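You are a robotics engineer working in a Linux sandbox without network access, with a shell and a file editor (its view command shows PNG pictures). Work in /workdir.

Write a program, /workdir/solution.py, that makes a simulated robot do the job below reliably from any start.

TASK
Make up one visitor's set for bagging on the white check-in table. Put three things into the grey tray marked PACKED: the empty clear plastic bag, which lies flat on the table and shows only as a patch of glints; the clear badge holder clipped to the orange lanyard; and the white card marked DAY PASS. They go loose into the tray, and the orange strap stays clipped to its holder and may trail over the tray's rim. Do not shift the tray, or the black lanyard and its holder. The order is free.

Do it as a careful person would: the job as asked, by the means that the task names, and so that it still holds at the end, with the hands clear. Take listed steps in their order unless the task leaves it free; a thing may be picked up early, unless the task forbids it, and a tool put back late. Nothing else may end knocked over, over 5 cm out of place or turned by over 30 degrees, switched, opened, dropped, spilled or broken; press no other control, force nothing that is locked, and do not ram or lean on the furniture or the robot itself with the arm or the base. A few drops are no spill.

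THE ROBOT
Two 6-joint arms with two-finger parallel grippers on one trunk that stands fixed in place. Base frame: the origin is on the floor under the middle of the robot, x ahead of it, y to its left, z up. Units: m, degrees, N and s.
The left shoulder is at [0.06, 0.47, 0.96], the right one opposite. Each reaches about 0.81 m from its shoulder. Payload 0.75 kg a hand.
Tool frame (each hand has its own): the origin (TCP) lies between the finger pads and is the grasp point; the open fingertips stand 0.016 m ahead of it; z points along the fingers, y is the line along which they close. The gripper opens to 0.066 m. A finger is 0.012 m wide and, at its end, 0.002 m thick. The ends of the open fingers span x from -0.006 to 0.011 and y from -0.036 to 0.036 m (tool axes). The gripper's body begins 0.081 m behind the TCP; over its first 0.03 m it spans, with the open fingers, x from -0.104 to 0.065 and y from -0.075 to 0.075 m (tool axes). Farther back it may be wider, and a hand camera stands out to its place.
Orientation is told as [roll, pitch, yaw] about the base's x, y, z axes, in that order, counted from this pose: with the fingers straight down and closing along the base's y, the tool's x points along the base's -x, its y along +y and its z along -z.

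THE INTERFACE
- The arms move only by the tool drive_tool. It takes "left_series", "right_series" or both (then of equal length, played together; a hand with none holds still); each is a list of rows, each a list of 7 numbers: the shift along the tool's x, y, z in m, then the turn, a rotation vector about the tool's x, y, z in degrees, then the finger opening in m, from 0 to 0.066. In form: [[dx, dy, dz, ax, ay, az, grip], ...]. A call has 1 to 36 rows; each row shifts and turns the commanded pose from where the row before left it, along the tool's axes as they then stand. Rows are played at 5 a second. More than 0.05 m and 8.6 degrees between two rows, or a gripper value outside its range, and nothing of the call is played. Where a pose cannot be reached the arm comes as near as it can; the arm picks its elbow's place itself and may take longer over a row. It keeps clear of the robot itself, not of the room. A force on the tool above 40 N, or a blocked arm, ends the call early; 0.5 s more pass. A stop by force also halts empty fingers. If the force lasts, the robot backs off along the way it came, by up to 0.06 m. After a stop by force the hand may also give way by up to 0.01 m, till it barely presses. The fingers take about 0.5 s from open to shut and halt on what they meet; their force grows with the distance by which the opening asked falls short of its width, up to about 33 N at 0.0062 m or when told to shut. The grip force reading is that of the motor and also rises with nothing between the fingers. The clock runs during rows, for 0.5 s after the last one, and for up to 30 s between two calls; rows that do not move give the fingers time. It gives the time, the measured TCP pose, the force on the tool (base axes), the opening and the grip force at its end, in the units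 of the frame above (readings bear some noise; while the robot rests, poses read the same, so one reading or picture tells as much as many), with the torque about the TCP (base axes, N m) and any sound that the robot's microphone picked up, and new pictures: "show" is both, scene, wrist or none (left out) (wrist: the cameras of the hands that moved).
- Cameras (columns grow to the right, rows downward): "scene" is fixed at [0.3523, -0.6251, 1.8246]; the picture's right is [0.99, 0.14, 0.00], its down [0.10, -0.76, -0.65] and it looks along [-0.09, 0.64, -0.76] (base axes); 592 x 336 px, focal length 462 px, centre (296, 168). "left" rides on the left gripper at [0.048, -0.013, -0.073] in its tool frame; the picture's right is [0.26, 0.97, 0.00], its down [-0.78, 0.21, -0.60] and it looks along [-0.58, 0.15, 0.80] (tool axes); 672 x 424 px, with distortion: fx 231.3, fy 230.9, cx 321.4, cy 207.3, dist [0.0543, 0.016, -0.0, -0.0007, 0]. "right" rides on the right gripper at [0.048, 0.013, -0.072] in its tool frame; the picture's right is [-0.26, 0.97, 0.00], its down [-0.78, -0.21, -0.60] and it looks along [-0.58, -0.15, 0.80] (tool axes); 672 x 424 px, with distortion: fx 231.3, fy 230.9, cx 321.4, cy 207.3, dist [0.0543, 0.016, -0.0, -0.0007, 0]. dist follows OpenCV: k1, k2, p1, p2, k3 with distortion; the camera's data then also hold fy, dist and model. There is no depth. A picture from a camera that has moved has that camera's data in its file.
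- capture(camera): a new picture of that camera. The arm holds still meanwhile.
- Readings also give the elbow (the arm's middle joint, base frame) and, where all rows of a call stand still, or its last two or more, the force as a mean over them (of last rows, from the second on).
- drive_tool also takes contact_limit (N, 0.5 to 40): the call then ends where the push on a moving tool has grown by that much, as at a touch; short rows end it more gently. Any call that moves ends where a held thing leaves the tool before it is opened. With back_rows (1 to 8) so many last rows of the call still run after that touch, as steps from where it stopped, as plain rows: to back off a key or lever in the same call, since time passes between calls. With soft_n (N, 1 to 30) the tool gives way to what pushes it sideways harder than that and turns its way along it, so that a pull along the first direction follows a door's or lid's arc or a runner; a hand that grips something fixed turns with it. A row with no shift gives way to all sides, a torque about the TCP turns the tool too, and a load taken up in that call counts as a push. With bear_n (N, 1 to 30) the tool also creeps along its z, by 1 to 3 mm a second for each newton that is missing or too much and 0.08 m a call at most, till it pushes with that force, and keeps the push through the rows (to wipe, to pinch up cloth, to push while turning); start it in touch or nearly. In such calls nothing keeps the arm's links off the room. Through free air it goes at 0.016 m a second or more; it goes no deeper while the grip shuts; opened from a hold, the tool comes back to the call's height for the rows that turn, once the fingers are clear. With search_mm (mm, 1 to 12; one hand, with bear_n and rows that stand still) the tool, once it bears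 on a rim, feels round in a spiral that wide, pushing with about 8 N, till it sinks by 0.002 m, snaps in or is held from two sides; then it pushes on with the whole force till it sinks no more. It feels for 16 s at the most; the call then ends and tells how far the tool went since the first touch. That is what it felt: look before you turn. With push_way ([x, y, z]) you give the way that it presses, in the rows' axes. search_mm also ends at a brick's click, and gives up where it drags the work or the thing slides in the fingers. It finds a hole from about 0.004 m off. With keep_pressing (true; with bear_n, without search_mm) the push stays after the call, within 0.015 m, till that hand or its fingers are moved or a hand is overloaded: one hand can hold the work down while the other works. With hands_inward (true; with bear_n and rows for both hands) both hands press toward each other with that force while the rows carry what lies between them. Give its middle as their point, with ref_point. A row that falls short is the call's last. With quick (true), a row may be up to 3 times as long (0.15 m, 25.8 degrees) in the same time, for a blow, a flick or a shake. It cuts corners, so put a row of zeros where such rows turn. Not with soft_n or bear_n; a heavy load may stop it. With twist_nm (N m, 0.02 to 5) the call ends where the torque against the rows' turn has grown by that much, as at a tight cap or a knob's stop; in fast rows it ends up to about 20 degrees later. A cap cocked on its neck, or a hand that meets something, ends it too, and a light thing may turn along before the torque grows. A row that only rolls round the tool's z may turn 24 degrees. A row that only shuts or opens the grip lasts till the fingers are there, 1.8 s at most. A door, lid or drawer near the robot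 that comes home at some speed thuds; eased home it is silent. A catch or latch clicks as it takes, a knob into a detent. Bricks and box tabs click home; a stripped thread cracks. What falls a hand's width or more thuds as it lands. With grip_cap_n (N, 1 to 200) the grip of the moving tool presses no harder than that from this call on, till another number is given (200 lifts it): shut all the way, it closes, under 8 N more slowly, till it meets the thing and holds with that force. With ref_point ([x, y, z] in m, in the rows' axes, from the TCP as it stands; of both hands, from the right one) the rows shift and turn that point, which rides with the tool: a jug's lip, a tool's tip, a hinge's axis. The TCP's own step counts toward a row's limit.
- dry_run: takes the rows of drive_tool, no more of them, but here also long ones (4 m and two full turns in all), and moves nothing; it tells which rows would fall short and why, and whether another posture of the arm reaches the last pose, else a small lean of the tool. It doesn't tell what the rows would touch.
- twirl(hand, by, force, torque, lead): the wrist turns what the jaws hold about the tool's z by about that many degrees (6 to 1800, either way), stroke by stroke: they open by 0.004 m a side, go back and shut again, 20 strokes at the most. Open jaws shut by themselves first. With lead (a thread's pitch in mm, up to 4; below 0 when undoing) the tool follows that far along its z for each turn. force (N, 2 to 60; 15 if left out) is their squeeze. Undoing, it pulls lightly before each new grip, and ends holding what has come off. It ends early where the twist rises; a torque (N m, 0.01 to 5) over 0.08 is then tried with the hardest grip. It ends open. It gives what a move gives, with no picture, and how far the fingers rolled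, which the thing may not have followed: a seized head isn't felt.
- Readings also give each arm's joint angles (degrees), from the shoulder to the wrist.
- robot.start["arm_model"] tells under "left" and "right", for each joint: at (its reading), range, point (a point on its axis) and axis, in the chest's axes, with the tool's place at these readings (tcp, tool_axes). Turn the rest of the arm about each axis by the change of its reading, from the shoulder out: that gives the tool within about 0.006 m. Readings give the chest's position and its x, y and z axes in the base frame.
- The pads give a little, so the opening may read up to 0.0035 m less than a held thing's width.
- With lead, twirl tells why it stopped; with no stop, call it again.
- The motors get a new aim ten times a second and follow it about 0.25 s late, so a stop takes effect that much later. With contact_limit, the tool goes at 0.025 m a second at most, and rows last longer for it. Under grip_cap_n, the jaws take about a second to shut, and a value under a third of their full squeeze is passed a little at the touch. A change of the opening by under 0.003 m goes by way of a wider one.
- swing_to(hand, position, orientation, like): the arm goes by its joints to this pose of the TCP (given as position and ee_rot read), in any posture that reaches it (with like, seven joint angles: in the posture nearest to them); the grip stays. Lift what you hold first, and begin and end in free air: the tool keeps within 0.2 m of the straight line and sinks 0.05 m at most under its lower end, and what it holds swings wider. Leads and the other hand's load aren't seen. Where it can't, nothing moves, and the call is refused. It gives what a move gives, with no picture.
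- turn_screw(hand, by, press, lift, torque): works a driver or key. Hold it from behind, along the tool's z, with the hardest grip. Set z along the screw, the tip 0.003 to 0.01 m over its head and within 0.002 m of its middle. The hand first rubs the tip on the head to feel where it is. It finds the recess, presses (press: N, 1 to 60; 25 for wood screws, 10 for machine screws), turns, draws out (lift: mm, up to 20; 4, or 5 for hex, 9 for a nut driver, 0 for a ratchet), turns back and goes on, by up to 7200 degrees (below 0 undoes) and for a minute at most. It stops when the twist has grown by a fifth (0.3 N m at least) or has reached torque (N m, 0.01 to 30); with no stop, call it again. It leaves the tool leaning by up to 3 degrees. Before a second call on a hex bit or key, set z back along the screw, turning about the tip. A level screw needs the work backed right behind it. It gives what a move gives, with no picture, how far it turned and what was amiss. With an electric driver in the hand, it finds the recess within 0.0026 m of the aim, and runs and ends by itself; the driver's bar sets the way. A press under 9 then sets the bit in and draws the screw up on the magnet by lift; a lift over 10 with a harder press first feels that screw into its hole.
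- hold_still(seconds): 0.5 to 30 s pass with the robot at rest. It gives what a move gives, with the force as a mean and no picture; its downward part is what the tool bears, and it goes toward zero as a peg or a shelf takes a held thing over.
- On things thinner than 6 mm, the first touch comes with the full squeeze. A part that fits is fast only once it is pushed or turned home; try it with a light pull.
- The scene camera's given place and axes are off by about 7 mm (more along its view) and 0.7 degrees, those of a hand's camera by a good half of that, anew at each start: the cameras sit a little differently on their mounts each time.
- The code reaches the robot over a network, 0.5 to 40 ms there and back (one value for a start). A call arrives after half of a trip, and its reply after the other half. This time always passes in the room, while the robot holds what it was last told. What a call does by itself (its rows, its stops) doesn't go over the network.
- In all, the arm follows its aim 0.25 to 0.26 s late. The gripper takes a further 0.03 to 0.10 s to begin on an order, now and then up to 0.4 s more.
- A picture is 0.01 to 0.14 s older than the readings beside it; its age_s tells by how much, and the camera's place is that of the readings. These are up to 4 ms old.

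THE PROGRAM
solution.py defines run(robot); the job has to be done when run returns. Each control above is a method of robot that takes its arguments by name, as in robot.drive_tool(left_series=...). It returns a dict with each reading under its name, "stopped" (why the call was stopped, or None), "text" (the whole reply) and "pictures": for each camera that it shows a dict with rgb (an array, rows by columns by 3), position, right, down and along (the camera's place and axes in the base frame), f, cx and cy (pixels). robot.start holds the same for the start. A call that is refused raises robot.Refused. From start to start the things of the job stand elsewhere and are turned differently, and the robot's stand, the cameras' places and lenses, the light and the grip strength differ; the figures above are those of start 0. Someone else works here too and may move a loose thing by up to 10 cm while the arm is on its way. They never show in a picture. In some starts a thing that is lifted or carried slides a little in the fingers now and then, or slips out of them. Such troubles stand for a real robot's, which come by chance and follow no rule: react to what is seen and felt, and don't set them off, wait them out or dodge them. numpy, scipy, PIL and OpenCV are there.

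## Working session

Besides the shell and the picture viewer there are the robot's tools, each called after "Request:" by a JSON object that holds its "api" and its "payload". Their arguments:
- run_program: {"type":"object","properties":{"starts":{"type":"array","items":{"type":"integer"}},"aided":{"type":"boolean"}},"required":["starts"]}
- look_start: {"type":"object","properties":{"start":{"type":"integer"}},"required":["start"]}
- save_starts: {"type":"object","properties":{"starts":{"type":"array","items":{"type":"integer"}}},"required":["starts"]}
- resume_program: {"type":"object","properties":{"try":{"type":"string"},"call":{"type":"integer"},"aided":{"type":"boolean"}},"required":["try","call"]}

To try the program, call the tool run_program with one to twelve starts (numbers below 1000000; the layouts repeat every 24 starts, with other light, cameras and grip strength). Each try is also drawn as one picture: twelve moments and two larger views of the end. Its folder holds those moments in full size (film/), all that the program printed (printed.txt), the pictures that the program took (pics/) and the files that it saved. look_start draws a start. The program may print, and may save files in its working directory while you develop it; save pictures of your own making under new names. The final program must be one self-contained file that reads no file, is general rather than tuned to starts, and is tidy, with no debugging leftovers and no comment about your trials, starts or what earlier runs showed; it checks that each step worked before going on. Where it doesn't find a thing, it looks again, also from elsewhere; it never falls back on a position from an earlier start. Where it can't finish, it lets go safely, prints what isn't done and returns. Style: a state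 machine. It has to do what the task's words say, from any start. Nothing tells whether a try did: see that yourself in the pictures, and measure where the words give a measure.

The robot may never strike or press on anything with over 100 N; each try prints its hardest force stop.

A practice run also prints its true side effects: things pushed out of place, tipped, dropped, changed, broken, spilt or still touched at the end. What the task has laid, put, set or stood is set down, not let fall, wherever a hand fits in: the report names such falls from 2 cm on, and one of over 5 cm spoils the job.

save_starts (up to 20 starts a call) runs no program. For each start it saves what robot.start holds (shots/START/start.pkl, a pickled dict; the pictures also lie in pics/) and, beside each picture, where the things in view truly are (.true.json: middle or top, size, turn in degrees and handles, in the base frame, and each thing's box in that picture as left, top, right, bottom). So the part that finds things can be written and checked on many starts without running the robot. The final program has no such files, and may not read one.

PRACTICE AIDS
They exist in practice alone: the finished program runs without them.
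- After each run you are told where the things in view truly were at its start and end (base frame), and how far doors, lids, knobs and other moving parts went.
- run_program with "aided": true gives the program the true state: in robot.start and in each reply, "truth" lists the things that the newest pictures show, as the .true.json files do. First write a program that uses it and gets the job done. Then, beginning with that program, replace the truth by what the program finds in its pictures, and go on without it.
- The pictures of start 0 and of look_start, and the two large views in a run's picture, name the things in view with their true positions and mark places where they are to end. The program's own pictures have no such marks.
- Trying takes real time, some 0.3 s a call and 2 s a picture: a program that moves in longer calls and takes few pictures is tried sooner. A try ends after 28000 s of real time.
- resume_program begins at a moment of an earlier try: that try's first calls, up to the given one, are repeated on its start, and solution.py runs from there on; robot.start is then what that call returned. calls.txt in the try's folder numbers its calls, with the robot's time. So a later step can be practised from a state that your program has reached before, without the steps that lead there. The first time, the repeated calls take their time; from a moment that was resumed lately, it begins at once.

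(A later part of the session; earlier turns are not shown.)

Request:
{"api": "run_program", "payload": {"starts": [120,121,122,123,124,125,126,127,128,129,130,131], "aided": true}}

```text
start 120: the program ran to its end; ended at 160 s after 88 calls; force stops 0; side effects: none; picture: runs/023_start120/film.png
truly, at the start (base frame, m): plastic bag middle [0.568, 0.213, 0.941], its own corners [[0.628, 0.147, 0.943], [0.652, 0.244, 0.941], [0.509, 0.279, 0.94], [0.485, 0.182, 0.941]], 100% lying open; packed tray middle [0.36, 0.007, 0.965], turned 87.0 degrees; orange lanyard's badge holder middle [0.282, -0.18, 0.942], turned 180.0 degrees; day pass middle [0.354, 0.235, 0.94], turned -56.0 degrees; swivel ring middle [0.355, -0.17, 0.942], turned to 0.0 degrees (shut 0.0, open 360.0); tape crimp middle [0.373, -0.163, 0.942], turned to -0.6 degrees (shut -170.0, open 170.0); orange lanyard middle [0.388, -0.161, 0.947], its own corners [[0.391, -0.166, 0.941], [0.391, -0.166, 0.943], [0.384, -0.148, 0.943], [0.384, -0.148, 0.941]], 75% lying open; short black lanyard middle [0.591, -0.324, 0.947], its own corners [[0.603, -0.23, 0.944], [0.621, -0.238, 0.946], [0.603, -0.23, 0.946], [0.621, -0.238, 0.944]], 80% lying open
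truly, at the end (base frame, m): plastic bag middle [0.337, 0.012, 0.958], its own corners [[0.408, -0.026, 0.966], [0.384, 0.067, 0.949], [0.288, 0.053, 0.979], [0.274, -0.027, 0.949]], 69% lying open; packed tray middle [0.36, 0.007, 0.965], turned 87.0 degrees; orange lanyard's badge holder middle [0.365, 0.006, 0.945], turned 178.0 degrees; day pass middle [0.39, 0.022, 0.943], turned -62.0 degrees; short black lanyard middle [0.591, -0.324, 0.947], its own corners [[0.603, -0.23, 0.944], [0.621, -0.238, 0.946], [0.603, -0.23, 0.946], [0.621, -0.238, 0.944]], 80% lying open; orange lanyard middle [0.4, -0.102, 0.96], its own corners [[0.418, -0.002, 0.963], [0.42, -0.003, 0.963], [0.427, -0.007, 0.946], [0.426, -0.006, 0.945]], 68% lying open
truly, parts that move: swivel ring turns from 0 (shut) to 360 (open) degrees: 0 at the start, -111 to 0 on the way, -111 at the end; tape crimp turns from -170 (shut) to 170 (open) degrees: -0.6 at the start, -0.6 to 150.2 on the way, 150.2 at the end; tape crimp turns from -170 (shut) to 170 (open) degrees: -0.6 at the start, -0.6 to -0.6 on the way, -0.6 at the end; tape crimp turns from -170 (shut) to 170 (open) degrees: -0.3 at the start, -0.3 to -0.3 on the way, -0.3 at the end; snap hook turns from -75 (shut) to 143 (open) degrees: 137.5 at the start, 137.5 to 137.5 on the way, 137.5 at the end; tape crimp turns from -170 (shut) to 170 (open) degrees: -44.8 at the start, -44.8 to -44.8 on the way, -44.8 at the end; tape crimp turns from -170 (shut) to 170 (open) degrees: 12.6 at the start, 12.6 to 12.6 on the way, 12.6 at the end; tape crimp turns from -170 (shut) to 170 (open) degrees: 112.4 at the start, 112.4 to 112.4 on the way, 112.4 at the end
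The day pass is in the tray.
The orange lanyard's badge holder is in the tray.
The plastic bag is in the tray.

start 121: the program ran to its end; ended at 168 s after 87 calls; force stops 0; side effects: none; picture: runs/023_start121/film.png
truly, at the start (base frame, m): plastic bag middle [0.618, 0.263, 0.941], its own corners [[0.678, 0.197, 0.942], [0.702, 0.294, 0.941], [0.559, 0.329, 0.94], [0.535, 0.233, 0.943]], 100% lying open; packed tray middle [0.424, 0.135, 0.965], turned 176.0 degrees; orange lanyard's badge holder middle [0.332, -0.13, 0.942], turned 180.0 degrees; day pass middle [0.466, 0.361, 0.94], turned 97.0 degrees; swivel ring middle [0.405, -0.12, 0.942], turned to 0.0 degrees (shut 0.0, open 360.0); tape crimp middle [0.423, -0.113, 0.942], turned to -0.6 degrees (shut -170.0, open 170.0); orange lanyard middle [0.438, -0.111, 0.947], its own corners [[0.441, -0.116, 0.941], [0.441, -0.116, 0.943], [0.434, -0.098, 0.943], [0.434, -0.098, 0.941]], 75% lying open; short black lanyard middle [0.641, -0.274, 0.947], its own corners [[0.653, -0.18, 0.944], [0.671, -0.188, 0.946], [0.653, -0.18, 0.946], [0.671, -0.188, 0.944]], 80% lying open
truly, at the end (base frame, m): plastic bag middle [0.436, 0.157, 0.976], its own corners [[0.412, 0.082, 0.961], [0.477, 0.124, 1.017], [0.456, 0.209, 0.999], [0.394, 0.212, 0.967]], 53% lying open; packed tray middle [0.424, 0.135, 0.965], turned 177.0 degrees; orange lanyard's badge holder middle [0.471, 0.093, 0.96], turned -85.0 degrees; day pass middle [0.438, 0.115, 0.943], turned 88.0 degrees; swivel ring middle [0.44, 0.129, 0.957], turned to 271.3 degrees (shut 0.0, open 360.0); snap hook middle [0.46, 0.135, 0.959], turned to -75.0 degrees (shut -75.0, open 75.0); tape crimp middle [0.44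, 0.116, 0.956], turned to 102.0 degrees (shut -170.0, open 170.0)
truly, parts that move: swivel ring turns from 0 (shut) to 360 (open) degrees: 0 at the start, 0 to 271.3 on the way, 271.3 at the end; tape crimp turns from -170 (shut) to 170 (open) degrees: -0.6 at the start, -0.6 to 102 on the way, 102 at the end; tape crimp turns from -170 (shut) to 170 (open) degrees: -0.6 at the start, -0.6 to -0.6 on the way, -0.6 at the end; swivel ring turns from 0 (shut) to 360 (open) degrees: 0 at the start, 0 to 0 on the way, 0 at the end; snap hook turns from -75 (shut) to 143 (open) degrees: 137.5 at the start, 137.5 to 137.5 on the way, 137.5 at the end; swivel ring turns from 0 (shut) to 360 (open) degrees: 0 at the start, 0 to 0 on the way, 0 at the end; tape crimp turns from -170 (shut) to 170 (open) degrees: -0.3 at the start, -0.3 to -0.3 on the way, -0.3 at the end; tape crimp turns from -170 (shut) to 170 (open) degrees: -0.3 at the start, -0.3 to -0.3 on the way, -0.3 at the end
The day pass is in the tray.
The orange lanyard's badge holder is in the tray.
The plastic bag is in the tray.

start 122: the program ran to its end; ended at 153 s after 86 calls; force stops 0; side effects: none; picture: runs/023_start122/film.png
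truly, at the start (base frame, m): plastic bag middle [0.568, 0.213, 0.941], its own corners [[0.628, 0.147, 0.943], [0.652, 0.244, 0.941], [0.509, 0.279, 0.94], [0.485, 0.182, 0.941]], 100% lying open; packed tray middle [0.41, 0.04, 0.965], turned -90.0 degrees; orange lanyard's badge holder middle [0.282, -0.18, 0.942], turned 180.0 degrees; day pass middle [0.349, 0.377, 0.94], turned 82.0 degrees; swivel ring middle [0.355, -0.17, 0.942], turned to 0.0 degrees (shut 0.0, open 360.0); tape crimp middle [0.373, -0.163, 0.942], turned to -0.6 degrees (shut -170.0, open 170.0); orange lanyard middle [0.388, -0.161, 0.947], its own corners [[0.391, -0.166, 0.941], [0.391, -0.166, 0.943], [0.384, -0.148, 0.943], [0.384, -0.148, 0.941]], 75% lying open; short black lanyard middle [0.591, -0.324, 0.947], its own corners [[0.603, -0.23, 0.944], [0.621, -0.238, 0.946], [0.603, -0.23, 0.946], [0.621, -0.238, 0.944]], 80% lying open
truly, at the end (base frame, m): plastic bag middle [0.386, 0.038, 0.959], its own corners [[0.458, 0.0, 0.958], [0.43, 0.091, 0.968], [0.319, 0.069, 0.966], [0.329, 0.003, 0.964]], 63% lying open; packed tray middle [0.41, 0.04, 0.965], turned -90.0 degrees; orange lanyard's badge holder middle [0.414, 0.045, 0.947], turned -178.0 degrees; day pass middle [0.434, 0.033, 0.943], turned 76.0 degrees; short black lanyard middle [0.591, -0.324, 0.947], its own corners [[0.603, -0.23, 0.944], [0.621, -0.238, 0.946], [0.603, -0.23, 0.946], [0.621, -0.238, 0.944]], 80% lying open
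truly, parts that move: swivel ring turns from 0 (shut) to 360 (open) degrees: 0 at the start, 0 to 0.2 on the way, 0.2 at the end; tape crimp turns from -170 (shut) to 170 (open) degrees: -0.6 at the start, -4.2 to -0.3 on the way, -4.2 at the end; tape crimp turns from -170 (shut) to 170 (open) degrees: -0.6 at the start, -0.6 to -0.2 on the way, -0.2 at the end; tape crimp turns from -170 (shut) to 170 (open) degrees: -0.3 at the start, -0.3 to -0.3 on the way, -0.3 at the end; snap hook turns from -75 (shut) to 143 (open) degrees: 137.5 at the start, 137.5 to 137.5 on the way, 137.5 at the end; tape crimp turns from -170 (shut) to 170 (open) degrees: -43.7 at the start, -43.7 to -43.7 on the way, -43.7 at the end; tape crimp turns from -170 (shut) to 170 (open) degrees: -16.2 at the start, -16.2 to -16.2 on the way, -16.2 at the end; tape crimp turns from -170 (shut) to 170 (open) degrees: -36.4 at the start, -36.4 to -36.4 on the way, -36.4 at the end
The day pass is in the tray.
The orange lanyard's badge holder is in the tray.
The plastic bag is in the tray.

start 123: the program ran to its end; ended at 155 s after 87 calls; force stops 0; side effects: none; picture: runs/023_start123/film.png
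truly, at the start (base frame, m): plastic bag middle [0.668, 0.263, 0.941], its own corners [[0.728, 0.197, 0.943], [0.752, 0.294, 0.941], [0.609, 0.329, 0.94], [0.585, 0.232, 0.941]], 100% lying open; packed tray middle [0.467, 0.07, 0.965], turned 84.0 degrees; orange lanyard's badge holder middle [0.382, -0.13, 0.942], turned 180.0 degrees; day pass middle [0.453, 0.421, 0.94], turned -26.0 degrees; swivel ring middle [0.455, -0.12, 0.942], turned to 0.0 degrees (shut 0.0, open 360.0); tape crimp middle [0.473, -0.113, 0.942], turned to -0.6 degrees (shut -170.0, open 170.0)
truly, at the end (base frame, m): plastic bag middle [0.43, 0.069, 0.96], its own corners [[0.487, 0.014, 0.973], [0.488, 0.108, 0.978], [0.392, 0.131, 0.968], [0.36, 0.038, 0.966]], 74% lying open; packed tray middle [0.467, 0.07, 0.965], turned 84.0 degrees; orange lanyard's badge holder middle [0.476, 0.07, 0.952], turned -151.0 degrees; day pass middle [0.491, 0.08, 0.943], turned -36.0 degrees
truly, parts that move: swivel ring turns from 0 (shut) to 360 (open) degrees: 0 at the start, 0 to 2.5 on the way, 2.5 at the end; tape crimp turns from -170 (shut) to 170 (open) degrees: -0.6 at the start, -0.6 to 161.5 on the way, 161.5 at the end; tape crimp turns from -170 (shut) to 170 (open) degrees: -0.6 at the start, -0.6 to -0.6 on the way, -0.6 at the end; tape crimp turns from -170 (shut) to 170 (open) degrees: -0.3 at the start, -0.3 to -0.3 on the way, -0.3 at the end; snap hook turns from -75 (shut) to 143 (open) degrees: 137.5 at the start, 137.5 to 137.5 on the way, 137.5 at the end; tape crimp turns from -170 (shut) to 170 (open) degrees: -0.5 at the start, -0.5 to -0.5 on the way, -0.5 at the end; tape crimp turns from -170 (shut) to 170 (open) degrees: -40.7 at the start, -40.7 to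 -40.7 on the way, -40.7 at the end; tape crimp turns from -170 (shut) to 170 (open) degrees: 2.6 at the start, 2.6 to 2.6 on the way, 2.6 at the end
The day pass is in the tray.
The orange lanyard's badge holder is in the tray.
The plastic bag is in the tray.

start 124: the program ran to its end; ended at 160 s after 85 calls; force stops 0; side effects: none; picture: runs/023_start124/film.png
truly, at the start (base frame, m): plastic bag middle [0.568, 0.213, 0.941], its own corners [[0.628, 0.147, 0.943], [0.652, 0.244, 0.941], [0.509, 0.279, 0.94], [0.485, 0.182, 0.941]], 100% lying open; packed tray middle [0.344, 0.075, 0.965], turned -91.0 degrees; orange lanyard's badge holder middle [0.282, -0.18, 0.942], turned 180.0 degrees; day pass middle [0.31, 0.392, 0.94], turned -70.0 degrees; swivel ring middle [0.355, -0.17, 0.942], turned to 0.0 degrees (shut 0.0, open 360.0); tape crimp middle [0.373, -0.163, 0.942], turned to -0.6 degrees (shut -170.0, open 170.0); orange lanyard middle [0.388, -0.161, 0.947], its own corners [[0.391, -0.166, 0.941], [0.391, -0.166, 0.943], [0.384, -0.148, 0.943], [0.384, -0.148, 0.941]], 75% lying open; short black lanyard middle [0.591, -0.324, 0.947], its own corners [[0.603, -0.23, 0.944], [0.621, -0.238, 0.946], [0.603, -0.23, 0.946], [0.621, -0.238, 0.944]], 80% lying open
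truly, at the end (base frame, m): plastic bag middle [0.319, 0.069, 0.957], its own corners [[0.394, 0.034, 0.964], [0.368, 0.126, 0.952], [0.248, 0.085, 0.952], [0.256, 0.033, 0.955]], 67% lying open; packed tray middle [0.344, 0.075, 0.965], turned -91.0 degrees; orange lanyard's badge holder middle [0.369, 0.057, 0.95], turned -177.0 degrees; day pass middle [0.371, 0.08, 0.943], turned -96.0 degrees; short black lanyard middle [0.591, -0.324, 0.947], its own corners [[0.603, -0.23, 0.944], [0.621, -0.238, 0.946], [0.603, -0.23, 0.946], [0.621, -0.238, 0.944]], 80% lying open
truly, parts that move: swivel ring turns from 0 (shut) to 360 (open) degrees: 0 at the start, 0 to 186.8 on the way, 186.8 at the end; tape crimp turns from -170 (shut) to 170 (open) degrees: -0.6 at the start, -164.8 to -0.6 on the way, -164.8 at the end; tape crimp turns from -170 (shut) to 170 (open) degrees: -0.6 at the start, -0.6 to -0.6 on the way, -0.6 at the end; swivel ring turns from 0 (shut) to 360 (open) degrees: 0 at the start, 0 to 0 on the way, 0 at the end; snap hook turns from -75 (shut) to 143 (open) degrees: 137.5 at the start, 137.5 to 137.5 on the way, 137.5 at the end; swivel ring turns from 0 (shut) to 360 (open) degrees: 0 at the start, 0 to 0 on the way, 0 at the end; tape crimp turns from -170 (shut) to 170 (open) degrees: -0.3 at the start, -0.3 to -0.3 on the way, -0.3 at the end; tape crimp turns from -170 (shut) to 170 (open) degrees: -0.2 at the start, -0.2 to -0.2 on the way, -0.2 at the end
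The day pass is in the tray.
The orange lanyard's badge holder is in the tray.
The plastic bag is in the tray.

start 125: the program ran to its end; ended at 171 s after 99 calls; force stops 0; side effects: none; picture: runs/023_start125/film.png
truly, at the start (base frame, m): plastic bag middle [0.618, 0.213, 0.941], its own corners [[0.678, 0.147, 0.943], [0.702, 0.244, 0.941], [0.559, 0.279, 0.94], [0.535, 0.182, 0.941]], 100% lying open; packed tray middle [0.424, 0.041, 0.965], turned -176.0 degrees; orange lanyard's badge holder middle [0.332, -0.18, 0.942], turned 180.0 degrees; day pass middle [0.445, 0.29, 0.94], turned 173.0 degrees; swivel ring middle [0.405, -0.17, 0.942], turned to 0.0 degrees (shut 0.0, open 360.0); tape crimp middle [0.423, -0.163, 0.942], turned to -0.6 degrees (shut -170.0, open 170.0); orange lanyard middle [0.438, -0.161, 0.947], its own corners [[0.441, -0.166, 0.941], [0.441, -0.166, 0.943], [0.434, -0.148, 0.943], [0.434, -0.148, 0.941]], 75% lying open; short black lanyard middle [0.641, -0.324, 0.947], its own corners [[0.653, -0.23, 0.944], [0.671, -0.238, 0.946], [0.653, -0.23, 0.946], [0.671, -0.238, 0.944]], 80% lying open
truly, at the end (base frame, m): plastic bag middle [0.419, 0.064, 0.959], its own corners [[0.382, -0.004, 0.957], [0.478, 0.013, 0.954], [0.441, 0.134, 0.979], [0.368, 0.112, 0.964]], 72% lying open; packed tray middle [0.424, 0.041, 0.965], turned -176.0 degrees; orange lanyard's badge holder middle [0.446, 0.044, 0.949], turned -163.0 degrees; day pass middle [0.445, 0.025, 0.943], turned 127.0 degrees; short black lanyard middle [0.641, -0.324, 0.947], its own corners [[0.653, -0.23, 0.944], [0.671, -0.238, 0.946], [0.653, -0.23, 0.946], [0.671, -0.238, 0.944]], 80% lying open
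truly, parts that move: swivel ring turns from 0 (shut) to 360 (open) degrees: 0 at the start, 0 to 184.3 on the way, 184.3 at the end; tape crimp turns from -170 (shut) to 170 (open) degrees: -0.6 at the start, -165.5 to -0.3 on the way, -165.5 at the end; tape crimp turns from -170 (shut) to 170 (open) degrees: -0.6 at the start, -0.6 to -0.6 on the way, -0.6 at the end; snap hook turns from -75 (shut) to 143 (open) degrees: 137.5 at the start, 137.5 to 137.5 on the way, 137.5 at the end; tape crimp turns from -170 (shut) to 170 (open) degrees: -0.3 at the start, -0.3 to -0.3 on the way, -0.3 at the end; tape crimp turns from -170 (shut) to 170 (open) degrees: -0.3 at the start, -0.3 to -0.3 on the way, -0.3 at the end; tape crimp turns from -170 (shut) to 170 (open) degrees: -40.3 at the start, -40.3 to -40.3 on the way, -40.3 at the end; tape crimp turns from -170 (shut) to 170 (open) degrees: -7.1 at the start, -7.1 to -7.1 on the way, -7.1 at the end
The day pass is in the tray.
The orange lanyard's badge holder is in the tray.
The plastic bag is in the tray.

start 126: the program ran to its end; ended at 182 s after 103 calls; force stops 0; side effects: none; picture: runs/023_start126/film.png
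truly, at the start (base frame, m): plastic bag middle [0.668, 0.263, 0.941], its own corners [[0.728, 0.197, 0.943], [0.752, 0.294, 0.941], [0.609, 0.329, 0.94], [0.585, 0.232, 0.941]], 100% lying open; packed tray middle [0.45, 0.082, 0.965], turned -6.0 degrees; orange lanyard's badge holder middle [0.382, -0.13, 0.942], turned 180.0 degrees; day pass middle [0.432, 0.321, 0.94], turned -83.0 degrees; swivel ring middle [0.455, -0.12, 0.942], turned to 0.0 degrees (shut 0.0, open 360.0); tape crimp middle [0.473, -0.113, 0.942], turned to -0.6 degrees (shut -170.0, open 170.0)
truly, at the end (base frame, m): plastic bag middle [0.456, 0.102, 0.969], its own corners [[0.425, 0.027, 0.983], [0.517, 0.064, 0.984], [0.461, 0.174, 0.97], [0.416, 0.156, 0.945]], 64% lying open; packed tray middle [0.45, 0.082, 0.965], turned -6.0 degrees; orange lanyard's badge holder middle [0.452, 0.087, 0.95], turned -147.0 degrees; day pass middle [0.48, 0.084, 0.943], turned -91.0 degrees; swivel ring middle [0.49, 0.14, 0.947], turned to 183.6 degrees (shut 0.0, open 360.0); tape crimp middle [0.49, 0.133, 0.946], turned to -165.6 degrees (shut -170.0, open 170.0); snap hook middle [0.489, 0.119, 0.953], turned to 57.8 degrees (shut -75.0, open 75.0)
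truly, parts that move: swivel ring turns from 0 (shut) to 360 (open) degrees: 0 at the start, 0 to 183.6 on the way, 183.6 at the end; tape crimp turns from -170 (shut) to 170 (open) degrees: -0.6 at the start, -165.6 to -0.6 on the way, -165.6 at the end; tape crimp turns from -170 (shut) to 170 (open) degrees: -0.6 at the start, -0.6 to -0.6 on the way, -0.6 at the end; tape crimp turns from -170 (shut) to 170 (open) degrees: -0.3 at the start, -0.3 to -0.3 on the way, -0.3 at the end; swivel ring turns from 0 (shut) to 360 (open) degrees: 0 at the start, 0 to 0 on the way, 0 at the end; swivel ring turns from 0 (shut) to 360 (open) degrees: 0 at the start, 0 to 0 on the way, 0 at the end; snap hook turns from -75 (shut) to 143 (open) degrees: 137.5 at the start, 137.5 to 137.5 on the way, 137.5 at the end; tape crimp turns from -170 (shut) to 170 (open) degrees: -1.1 at the start, -1.1 to -1.1 on the way, -1.1 at the end
The day pass is in the tray.
The orange lanyard's badge holder is in the tray.
The plastic bag is in the tray.

start 127: the program ran to its end; ended at 163 s after 87 calls; force stops 0; side effects: none; picture: runs/023_start127/film.png
truly, at the start (base frame, m): plastic bag middle [0.568, 0.263, 0.941], its own corners [[0.628, 0.197, 0.942], [0.652, 0.294, 0.941], [0.509, 0.329, 0.94], [0.485, 0.233, 0.943]], 100% lying open; packed tray middle [0.41, 0.09, 0.965], turned -90.0 degrees; orange lanyard's badge holder middle [0.282, -0.13, 0.942], turned 180.0 degrees; day pass middle [0.41, 0.268, 0.94], turned 149.0 degrees; orange lanyard middle [0.388, -0.111, 0.947], its own corners [[0.391, -0.116, 0.941], [0.391, -0.116, 0.943], [0.384, -0.098, 0.943], [0.384, -0.098, 0.941]], 75% lying open; tape crimp middle [0.373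, -0.113, 0.942], turned to -0.6 degrees (shut -170.0, open 170.0); short black lanyard middle [0.591, -0.274, 0.947], its own corners [[0.603, -0.18, 0.944], [0.621, -0.188, 0.946], [0.603, -0.18, 0.946], [0.621, -0.188, 0.944]], 80% lying open; swivel ring middle [0.355, -0.12, 0.942], turned to 0.0 degrees (shut 0.0, open 360.0)
truly, at the end (base frame, m): plastic bag middle [0.366, 0.11, 0.956], its own corners [[0.432, 0.074, 0.978], [0.413, 0.162, 0.946], [0.309, 0.152, 0.952], [0.299, 0.07, 0.95]], 67% lying open; packed tray middle [0.41, 0.09, 0.965], turned -90.0 degrees; orange lanyard's badge holder middle [0.415, 0.096, 0.954], turned -147.0 degrees; day pass middle [0.436, 0.085, 0.943], turned 151.0 degrees; short black lanyard middle [0.591, -0.274, 0.947], its own corners [[0.603, -0.18, 0.944], [0.621, -0.188, 0.946], [0.603, -0.18, 0.946], [0.621, -0.188, 0.944]], 80% lying open; swivel ring middle [0.465, 0.147, 0.947], turned to 12.4 degrees (shut 0.0, open 360.0); tape crimp middle [0.462, 0.141, 0.945], turned to 163.9 degrees (shut -170.0, open 170.0); snap hook middle [0.456, 0.129, 0.953], turned to 31.7 degrees (shut -75.0, open 75.0)
truly, parts that move: tape crimp turns from -170 (shut) to 170 (open) degrees: -0.6 at the start, -0.6 to 163.9 on the way, 163.9 at the end; swivel ring turns from 0 (shut) to 360 (open) degrees: 0 at the start, 0 to 16.6 on the way, 12.4 at the end; snap hook turns from -75 (shut) to 143 (open) degrees: 137.5 at the start, 137.5 to 137.5 on the way, 137.5 at the end; tape crimp turns from -170 (shut) to 170 (open) degrees: -0.6 at the start, -0.6 to -0.6 on the way, -0.6 at the end; tape crimp turns from -170 (shut) to 170 (open) degrees: -0.3 at the start, -0.3 to -0.3 on the way, -0.3 at the end; tape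 crimp turns from -170 (shut) to 170 (open) degrees: -0.4 at the start, -0.4 to -0.4 on the way, -0.4 at the end; tape crimp turns from -170 (shut) to 170 (open) degrees: -41 at the start, -41 to -41 on the way, -41 at the end; tape crimp turns from -170 (shut) to 170 (open) degrees: 10.6 at the start, 10.6 to 10.6 on the way, 10.6 at the end
The day pass is in the tray.
The orange lanyard's badge holder is in the tray.
The plastic bag is in the tray.

start 128: the program ran to its end; ended at 162 s after 88 calls; force stops 0; side effects: none; picture: runs/023_start128/film.png
truly, at the start (base frame, m): plastic bag middle [0.618, 0.213, 0.941], its own corners [[0.678, 0.147, 0.943], [0.702, 0.244, 0.941], [0.559, 0.279, 0.94], [0.535, 0.182, 0.941]], 100% lying open; packed tray middle [0.391, 0.012, 0.965], turned -173.0 degrees; orange lanyard's badge holder middle [0.332, -0.18, 0.942], turned 180.0 degrees; day pass middle [0.408, 0.256, 0.94], turned 89.0 degrees; swivel ring middle [0.405, -0.169, 0.942], turned to 0.0 degrees (shut 0.0, open 360.0); tape crimp middle [0.423, -0.162, 0.942], turned to -0.6 degrees (shut -170.0, open 170.0); orange lanyard middle [0.438, -0.161, 0.947], its own corners [[0.441, -0.166, 0.941], [0.441, -0.166, 0.943], [0.434, -0.147, 0.943], [0.434, -0.147, 0.941]], 75% lying open; short black lanyard middle [0.641, -0.324, 0.947], its own corners [[0.653, -0.23, 0.944], [0.671, -0.238, 0.946], [0.653, -0.23, 0.946], [0.671, -0.238, 0.944]], 80% lying open
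truly, at the end (base frame, m): plastic bag middle [0.388, 0.036, 0.96], its own corners [[0.37, -0.042, 0.974], [0.455, 0.007, 0.964], [0.41, 0.104, 0.954], [0.335, 0.085, 0.96]], 69% lying open; packed tray middle [0.391, 0.012, 0.965], turned -173.0 degrees; orange lanyard's badge holder middle [0.398, 0.006, 0.951], turned 174.0 degrees; day pass middle [0.402, 0.014, 0.943], turned 96.0 degrees; short black lanyard middle [0.641, -0.324, 0.947], its own corners [[0.653, -0.23, 0.944], [0.671, -0.238, 0.946], [0.653, -0.23, 0.946], [0.671, -0.238, 0.944]], 80% lying open
truly, parts that move: swivel ring turns from 0 (shut) to 360 (open) degrees: 0 at the start, 0 to 7.2 on the way, 6.2 at the end; tape crimp turns from -170 (shut) to 170 (open) degrees: -0.6 at the start, -0.6 to 162.9 on the way, 162.5 at the end; tape crimp turns from -170 (shut) to 170 (open) degrees: -0.6 at the start, -0.6 to -0.6 on the way, -0.6 at the end; tape crimp turns from -170 (shut) to 170 (open) degrees: -0.3 at the start, -0.3 to -0.3 on the way, -0.3 at the end; snap hook turns from -75 (shut) to 143 (open) degrees: 137.5 at the start, 137.5 to 137.5 on the way, 137.5 at the end; tape crimp turns from -170 (shut) to 170 (open) degrees: -0.2 at the start, -0.2 to -0.2 on the way, -0.2 at the end; tape crimp turns from -170 (shut) to 170 (open) degrees: -39.3 at the start, -39.3 to -39.3 on the way, -39.3 at the end; tape crimp turns from -170 (shut) to 170 (open) degrees: 1.5 at the start, 1.5 to 1.5 on the way, 1.5 at the end
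The day pass is in the tray.
The orange lanyard's badge holder is in the tray.
The plastic bag is in the tray.

start 129: the program ran to its end; ended at 162 s after 88 calls; force stops 0; side effects: none; picture: runs/023_start129/film.png
truly, at the start (base frame, m): plastic bag middle [0.668, 0.263, 0.941], its own corners [[0.728, 0.197, 0.943], [0.752, 0.294, 0.941], [0.609, 0.329, 0.94], [0.585, 0.232, 0.941]], 100% lying open; packed tray middle [0.51, 0.09, 0.965], turned -90.0 degrees; orange lanyard's badge holder middle [0.382, -0.13, 0.942], turned 180.0 degrees; day pass middle [0.413, 0.42, 0.94], turned -123.0 degrees; swivel ring middle [0.455, -0.12, 0.942], turned to 0.0 degrees (shut 0.0, open 360.0)
truly, at the end (base frame, m): plastic bag middle [0.485, 0.088, 0.959], its own corners [[0.549, 0.042, 0.97], [0.541, 0.136, 0.955], [0.431, 0.136, 0.961], [0.421, 0.049, 0.963]], 69% lying open; packed tray middle [0.51, 0.09, 0.965], turned -90.0 degrees; orange lanyard's badge holder middle [0.474, 0.081, 0.947], turned -150.0 degrees; day pass middle [0.527, 0.067, 0.943], turned -114.0 degrees
truly, parts that move: swivel ring turns from 0 (shut) to 360 (open) degrees: 0 at the start, 0 to 1 on the way, 1 at the end; tape crimp turns from -170 (shut) to 170 (open) degrees: -0.6 at the start, -3.4 to -0.3 on the way, -3.4 at the end; tape crimp turns from -170 (shut) to 170 (open) degrees: -0.6 at the start, -0.6 to -0.6 on the way, -0.6 at the end; tape crimp turns from -170 (shut) to 170 (open) degrees: -0.3 at the start, -0.3 to -0.3 on the way, -0.3 at the end; snap hook turns from -75 (shut) to 143 (open) degrees: 137.5 at the start, 137.5 to 137.5 on the way, 137.5 at the end; tape crimp turns from -170 (shut) to 170 (open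) degrees: -0.7 at the start, -0.7 to -0.7 on the way, -0.7 at the end; tape crimp turns from -170 (shut) to 170 (open) degrees: -41.5 at the start, -41.5 to -41.5 on the way, -41.5 at the end; tape crimp turns from -170 (shut) to 170 (open) degrees: -10.6 at the start, -10.6 to -10.6 on the way, -10.6 at the end
The day pass is in the tray.
The orange lanyard's badge holder is in the tray.
The plastic bag is in the tray.

start 130: the program ran to its end; ended at 159 s after 85 calls; force stops 0; side effects: none; picture: runs/023_start130/film.png
truly, at the start (base frame, m): plastic bag middle [0.568, 0.163, 0.941], its own corners [[0.628, 0.097, 0.943], [0.652, 0.194, 0.941], [0.509, 0.229, 0.94], [0.485, 0.132, 0.941]], 100% lying open; packed tray middle [0.35, -0.001, 0.965], turned -171.0 degrees; orange lanyard's badge holder middle [0.282, -0.23, 0.942], turned 180.0 degrees; day pass middle [0.327, 0.27, 0.94], turned -143.0 degrees; swivel ring middle [0.355, -0.22, 0.942], turned to 0.0 degrees (shut 0.0, open 360.0); tape crimp middle [0.373, -0.213, 0.942], turned to -0.6 degrees (shut -170.0, open 170.0); orange lanyard middle [0.388, -0.211, 0.947], its own corners [[0.391, -0.216, 0.941], [0.391, -0.216, 0.943], [0.384, -0.198, 0.943], [0.384, -0.198, 0.941]], 75% lying open; short black lanyard middle [0.591, -0.374, 0.947], its own corners [[0.603, -0.28, 0.944], [0.621, -0.288, 0.946], [0.603, -0.28, 0.946], [0.621, -0.288, 0.944]], 80% lying open
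truly, at the end (base frame, m): plastic bag middle [0.35, 0.025, 0.956], its own corners [[0.346, -0.054, 0.95], [0.42, 0.006, 0.955], [0.351, 0.1, 0.972], [0.285, 0.044, 0.952]], 69% lying open; packed tray middle [0.35, -0.001, 0.965], turned -170.0 degrees; orange lanyard's badge holder middle [0.356, -0.003, 0.945], turned 179.0 degrees; day pass middle [0.378, -0.015, 0.943], turned -175.0 degrees; short black lanyard middle [0.591, -0.374, 0.947], its own corners [[0.603, -0.28, 0.944], [0.621, -0.288, 0.946], [0.603, -0.28, 0.946], [0.621, -0.288, 0.944]], 80% lying open; orange lanyard middle [0.408, -0.129, 0.961], its own corners [[0.414, -0.019, 0.963], [0.416, -0.02, 0.964], [0.423, -0.022, 0.945], [0.421, -0.021, 0.945]], 66% lying open; tape crimp middle [0.618, -0.269, 0.945], turned to -0.3 degrees (shut -170.0, open 170.0)
truly, parts that move: swivel ring turns from 0 (shut) to 360 (open) degrees: 0 at the start, -99.1 to 0 on the way, -99.1 at the end; tape crimp turns from -170 (shut) to 170 (open) degrees: -0.6 at the start, -0.6 to -0.3 on the way, -0.3 at the end; tape crimp turns from -170 (shut) to 170 (open) degrees: -0.6 at the start, -0.6 to -0.6 on the way, -0.6 at the end; tape crimp turns from -170 (shut) to 170 (open) degrees: -0.3 at the start, -0.3 to -0.3 on the way, -0.3 at the end; swivel ring turns from 0 (shut) to 360 (open) degrees: 0 at the start, 0 to 0 on the way, 0 at the end; swivel ring turns from 0 (shut) to 360 (open) degrees: 0 at the start, 0 to 0 on the way, 0 at the end; snap hook turns from -75 (shut) to 143 (open) degrees: 137.5 at the start, 137.5 to 137.5 on the way, 137.5 at the end; tape crimp turns from -170 (shut) to 170 (open) degrees: -0.3 at the start, -0.3 to -0.3 on the way, -0.3 at the end
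The day pass is in the tray.
The orange lanyard's badge holder is in the tray.
The plastic bag is in the tray.

start 131: the program ran to its end; ended at 171 s after 98 calls; force stops 0; side effects: none; picture: runs/023_start131/film.png
truly, at the start (base frame, m): plastic bag middle [0.568, 0.263, 0.941], its own corners [[0.628, 0.197, 0.942], [0.652, 0.294, 0.941], [0.509, 0.329, 0.94], [0.485, 0.233, 0.943]], 100% lying open; packed tray middle [0.41, 0.09, 0.965], turned -90.0 degrees; orange lanyard's badge holder middle [0.282, -0.13, 0.942], turned 180.0 degrees; day pass middle [0.42, 0.28, 0.94], turned 1.0 degrees; short black lanyard middle [0.591, -0.274, 0.947], its own corners [[0.603, -0.18, 0.944], [0.621, -0.188, 0.946], [0.603, -0.18, 0.946], [0.621, -0.188, 0.944]], 80% lying open; swivel ring middle [0.355, -0.12, 0.942], turned to 0.0 degrees (shut 0.0, open 360.0); orange lanyard middle [0.388, -0.111, 0.947], its own corners [[0.391, -0.116, 0.941], [0.391, -0.116, 0.943], [0.384, -0.098, 0.943], [0.384, -0.098, 0.941]], 75% lying open; tape crimp middle [0.373, -0.113, 0.942], turned to -0.6 degrees (shut -170.0, open 170.0)
truly, at the end (base frame, m): plastic bag middle [0.384, 0.09, 0.958], its own corners [[0.422, 0.039, 0.981], [0.45, 0.127, 0.959], [0.323, 0.138, 0.948], [0.33, 0.048, 0.965]], 65% lying open; packed tray middle [0.41, 0.09, 0.965], turned -90.0 degrees; orange lanyard's badge holder middle [0.421, 0.098, 0.949], turned -151.0 degrees; day pass middle [0.434, 0.089, 0.943], turned -4.0 degrees; short black lanyard middle [0.591, -0.274, 0.947], its own corners [[0.603, -0.18, 0.944], [0.621, -0.188, 0.946], [0.603, -0.18, 0.946], [0.621, -0.188, 0.944]], 80% lying open; swivel ring middle [0.468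, 0.148, 0.949], turned to 181.7 degrees (shut 0.0, open 360.0); tape crimp middle [0.466, 0.141, 0.947], turned to -166.3 degrees (shut -170.0, open 170.0); snap hook middle [0.462, 0.128, 0.952], turned to 45.0 degrees (shut -75.0, open 75.0)
truly, parts that move: swivel ring turns from 0 (shut) to 360 (open) degrees: 0 at the start, 0 to 181.7 on the way, 181.7 at the end; tape crimp turns from -170 (shut) to 170 (open) degrees: -0.6 at the start, -166.3 to -0.3 on the way, -166.3 at the end; tape crimp turns from -170 (shut) to 170 (open) degrees: -0.6 at the start, -0.6 to -0.3 on the way, -0.3 at the end; swivel ring turns from 0 (shut) to 360 (open) degrees: 0 at the start, 0 to 0 on the way, 0 at the end; snap hook turns from -75 (shut) to 143 (open) degrees: 137.5 at the start, 137.5 to 137.5 on the way, 137.5 at the end; swivel ring turns from 0 (shut) to 360 (open) degrees: 0 at the start, 0 to 0 on the way, 0 at the end; tape crimp turns from -170 (shut) to 170 (open) degrees: -0.3 at the start, -0.3 to -0.3 on the way, -0.3 at the end; tape crimp turns from -170 (shut) to 170 (open) degrees: -36.7 at the start, -36.7 to -36.7 on the way, -36.7 at the end
The day pass is in the tray.
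The orange lanyard's badge holder is in the tray.
The plastic bag is in the tray.
```

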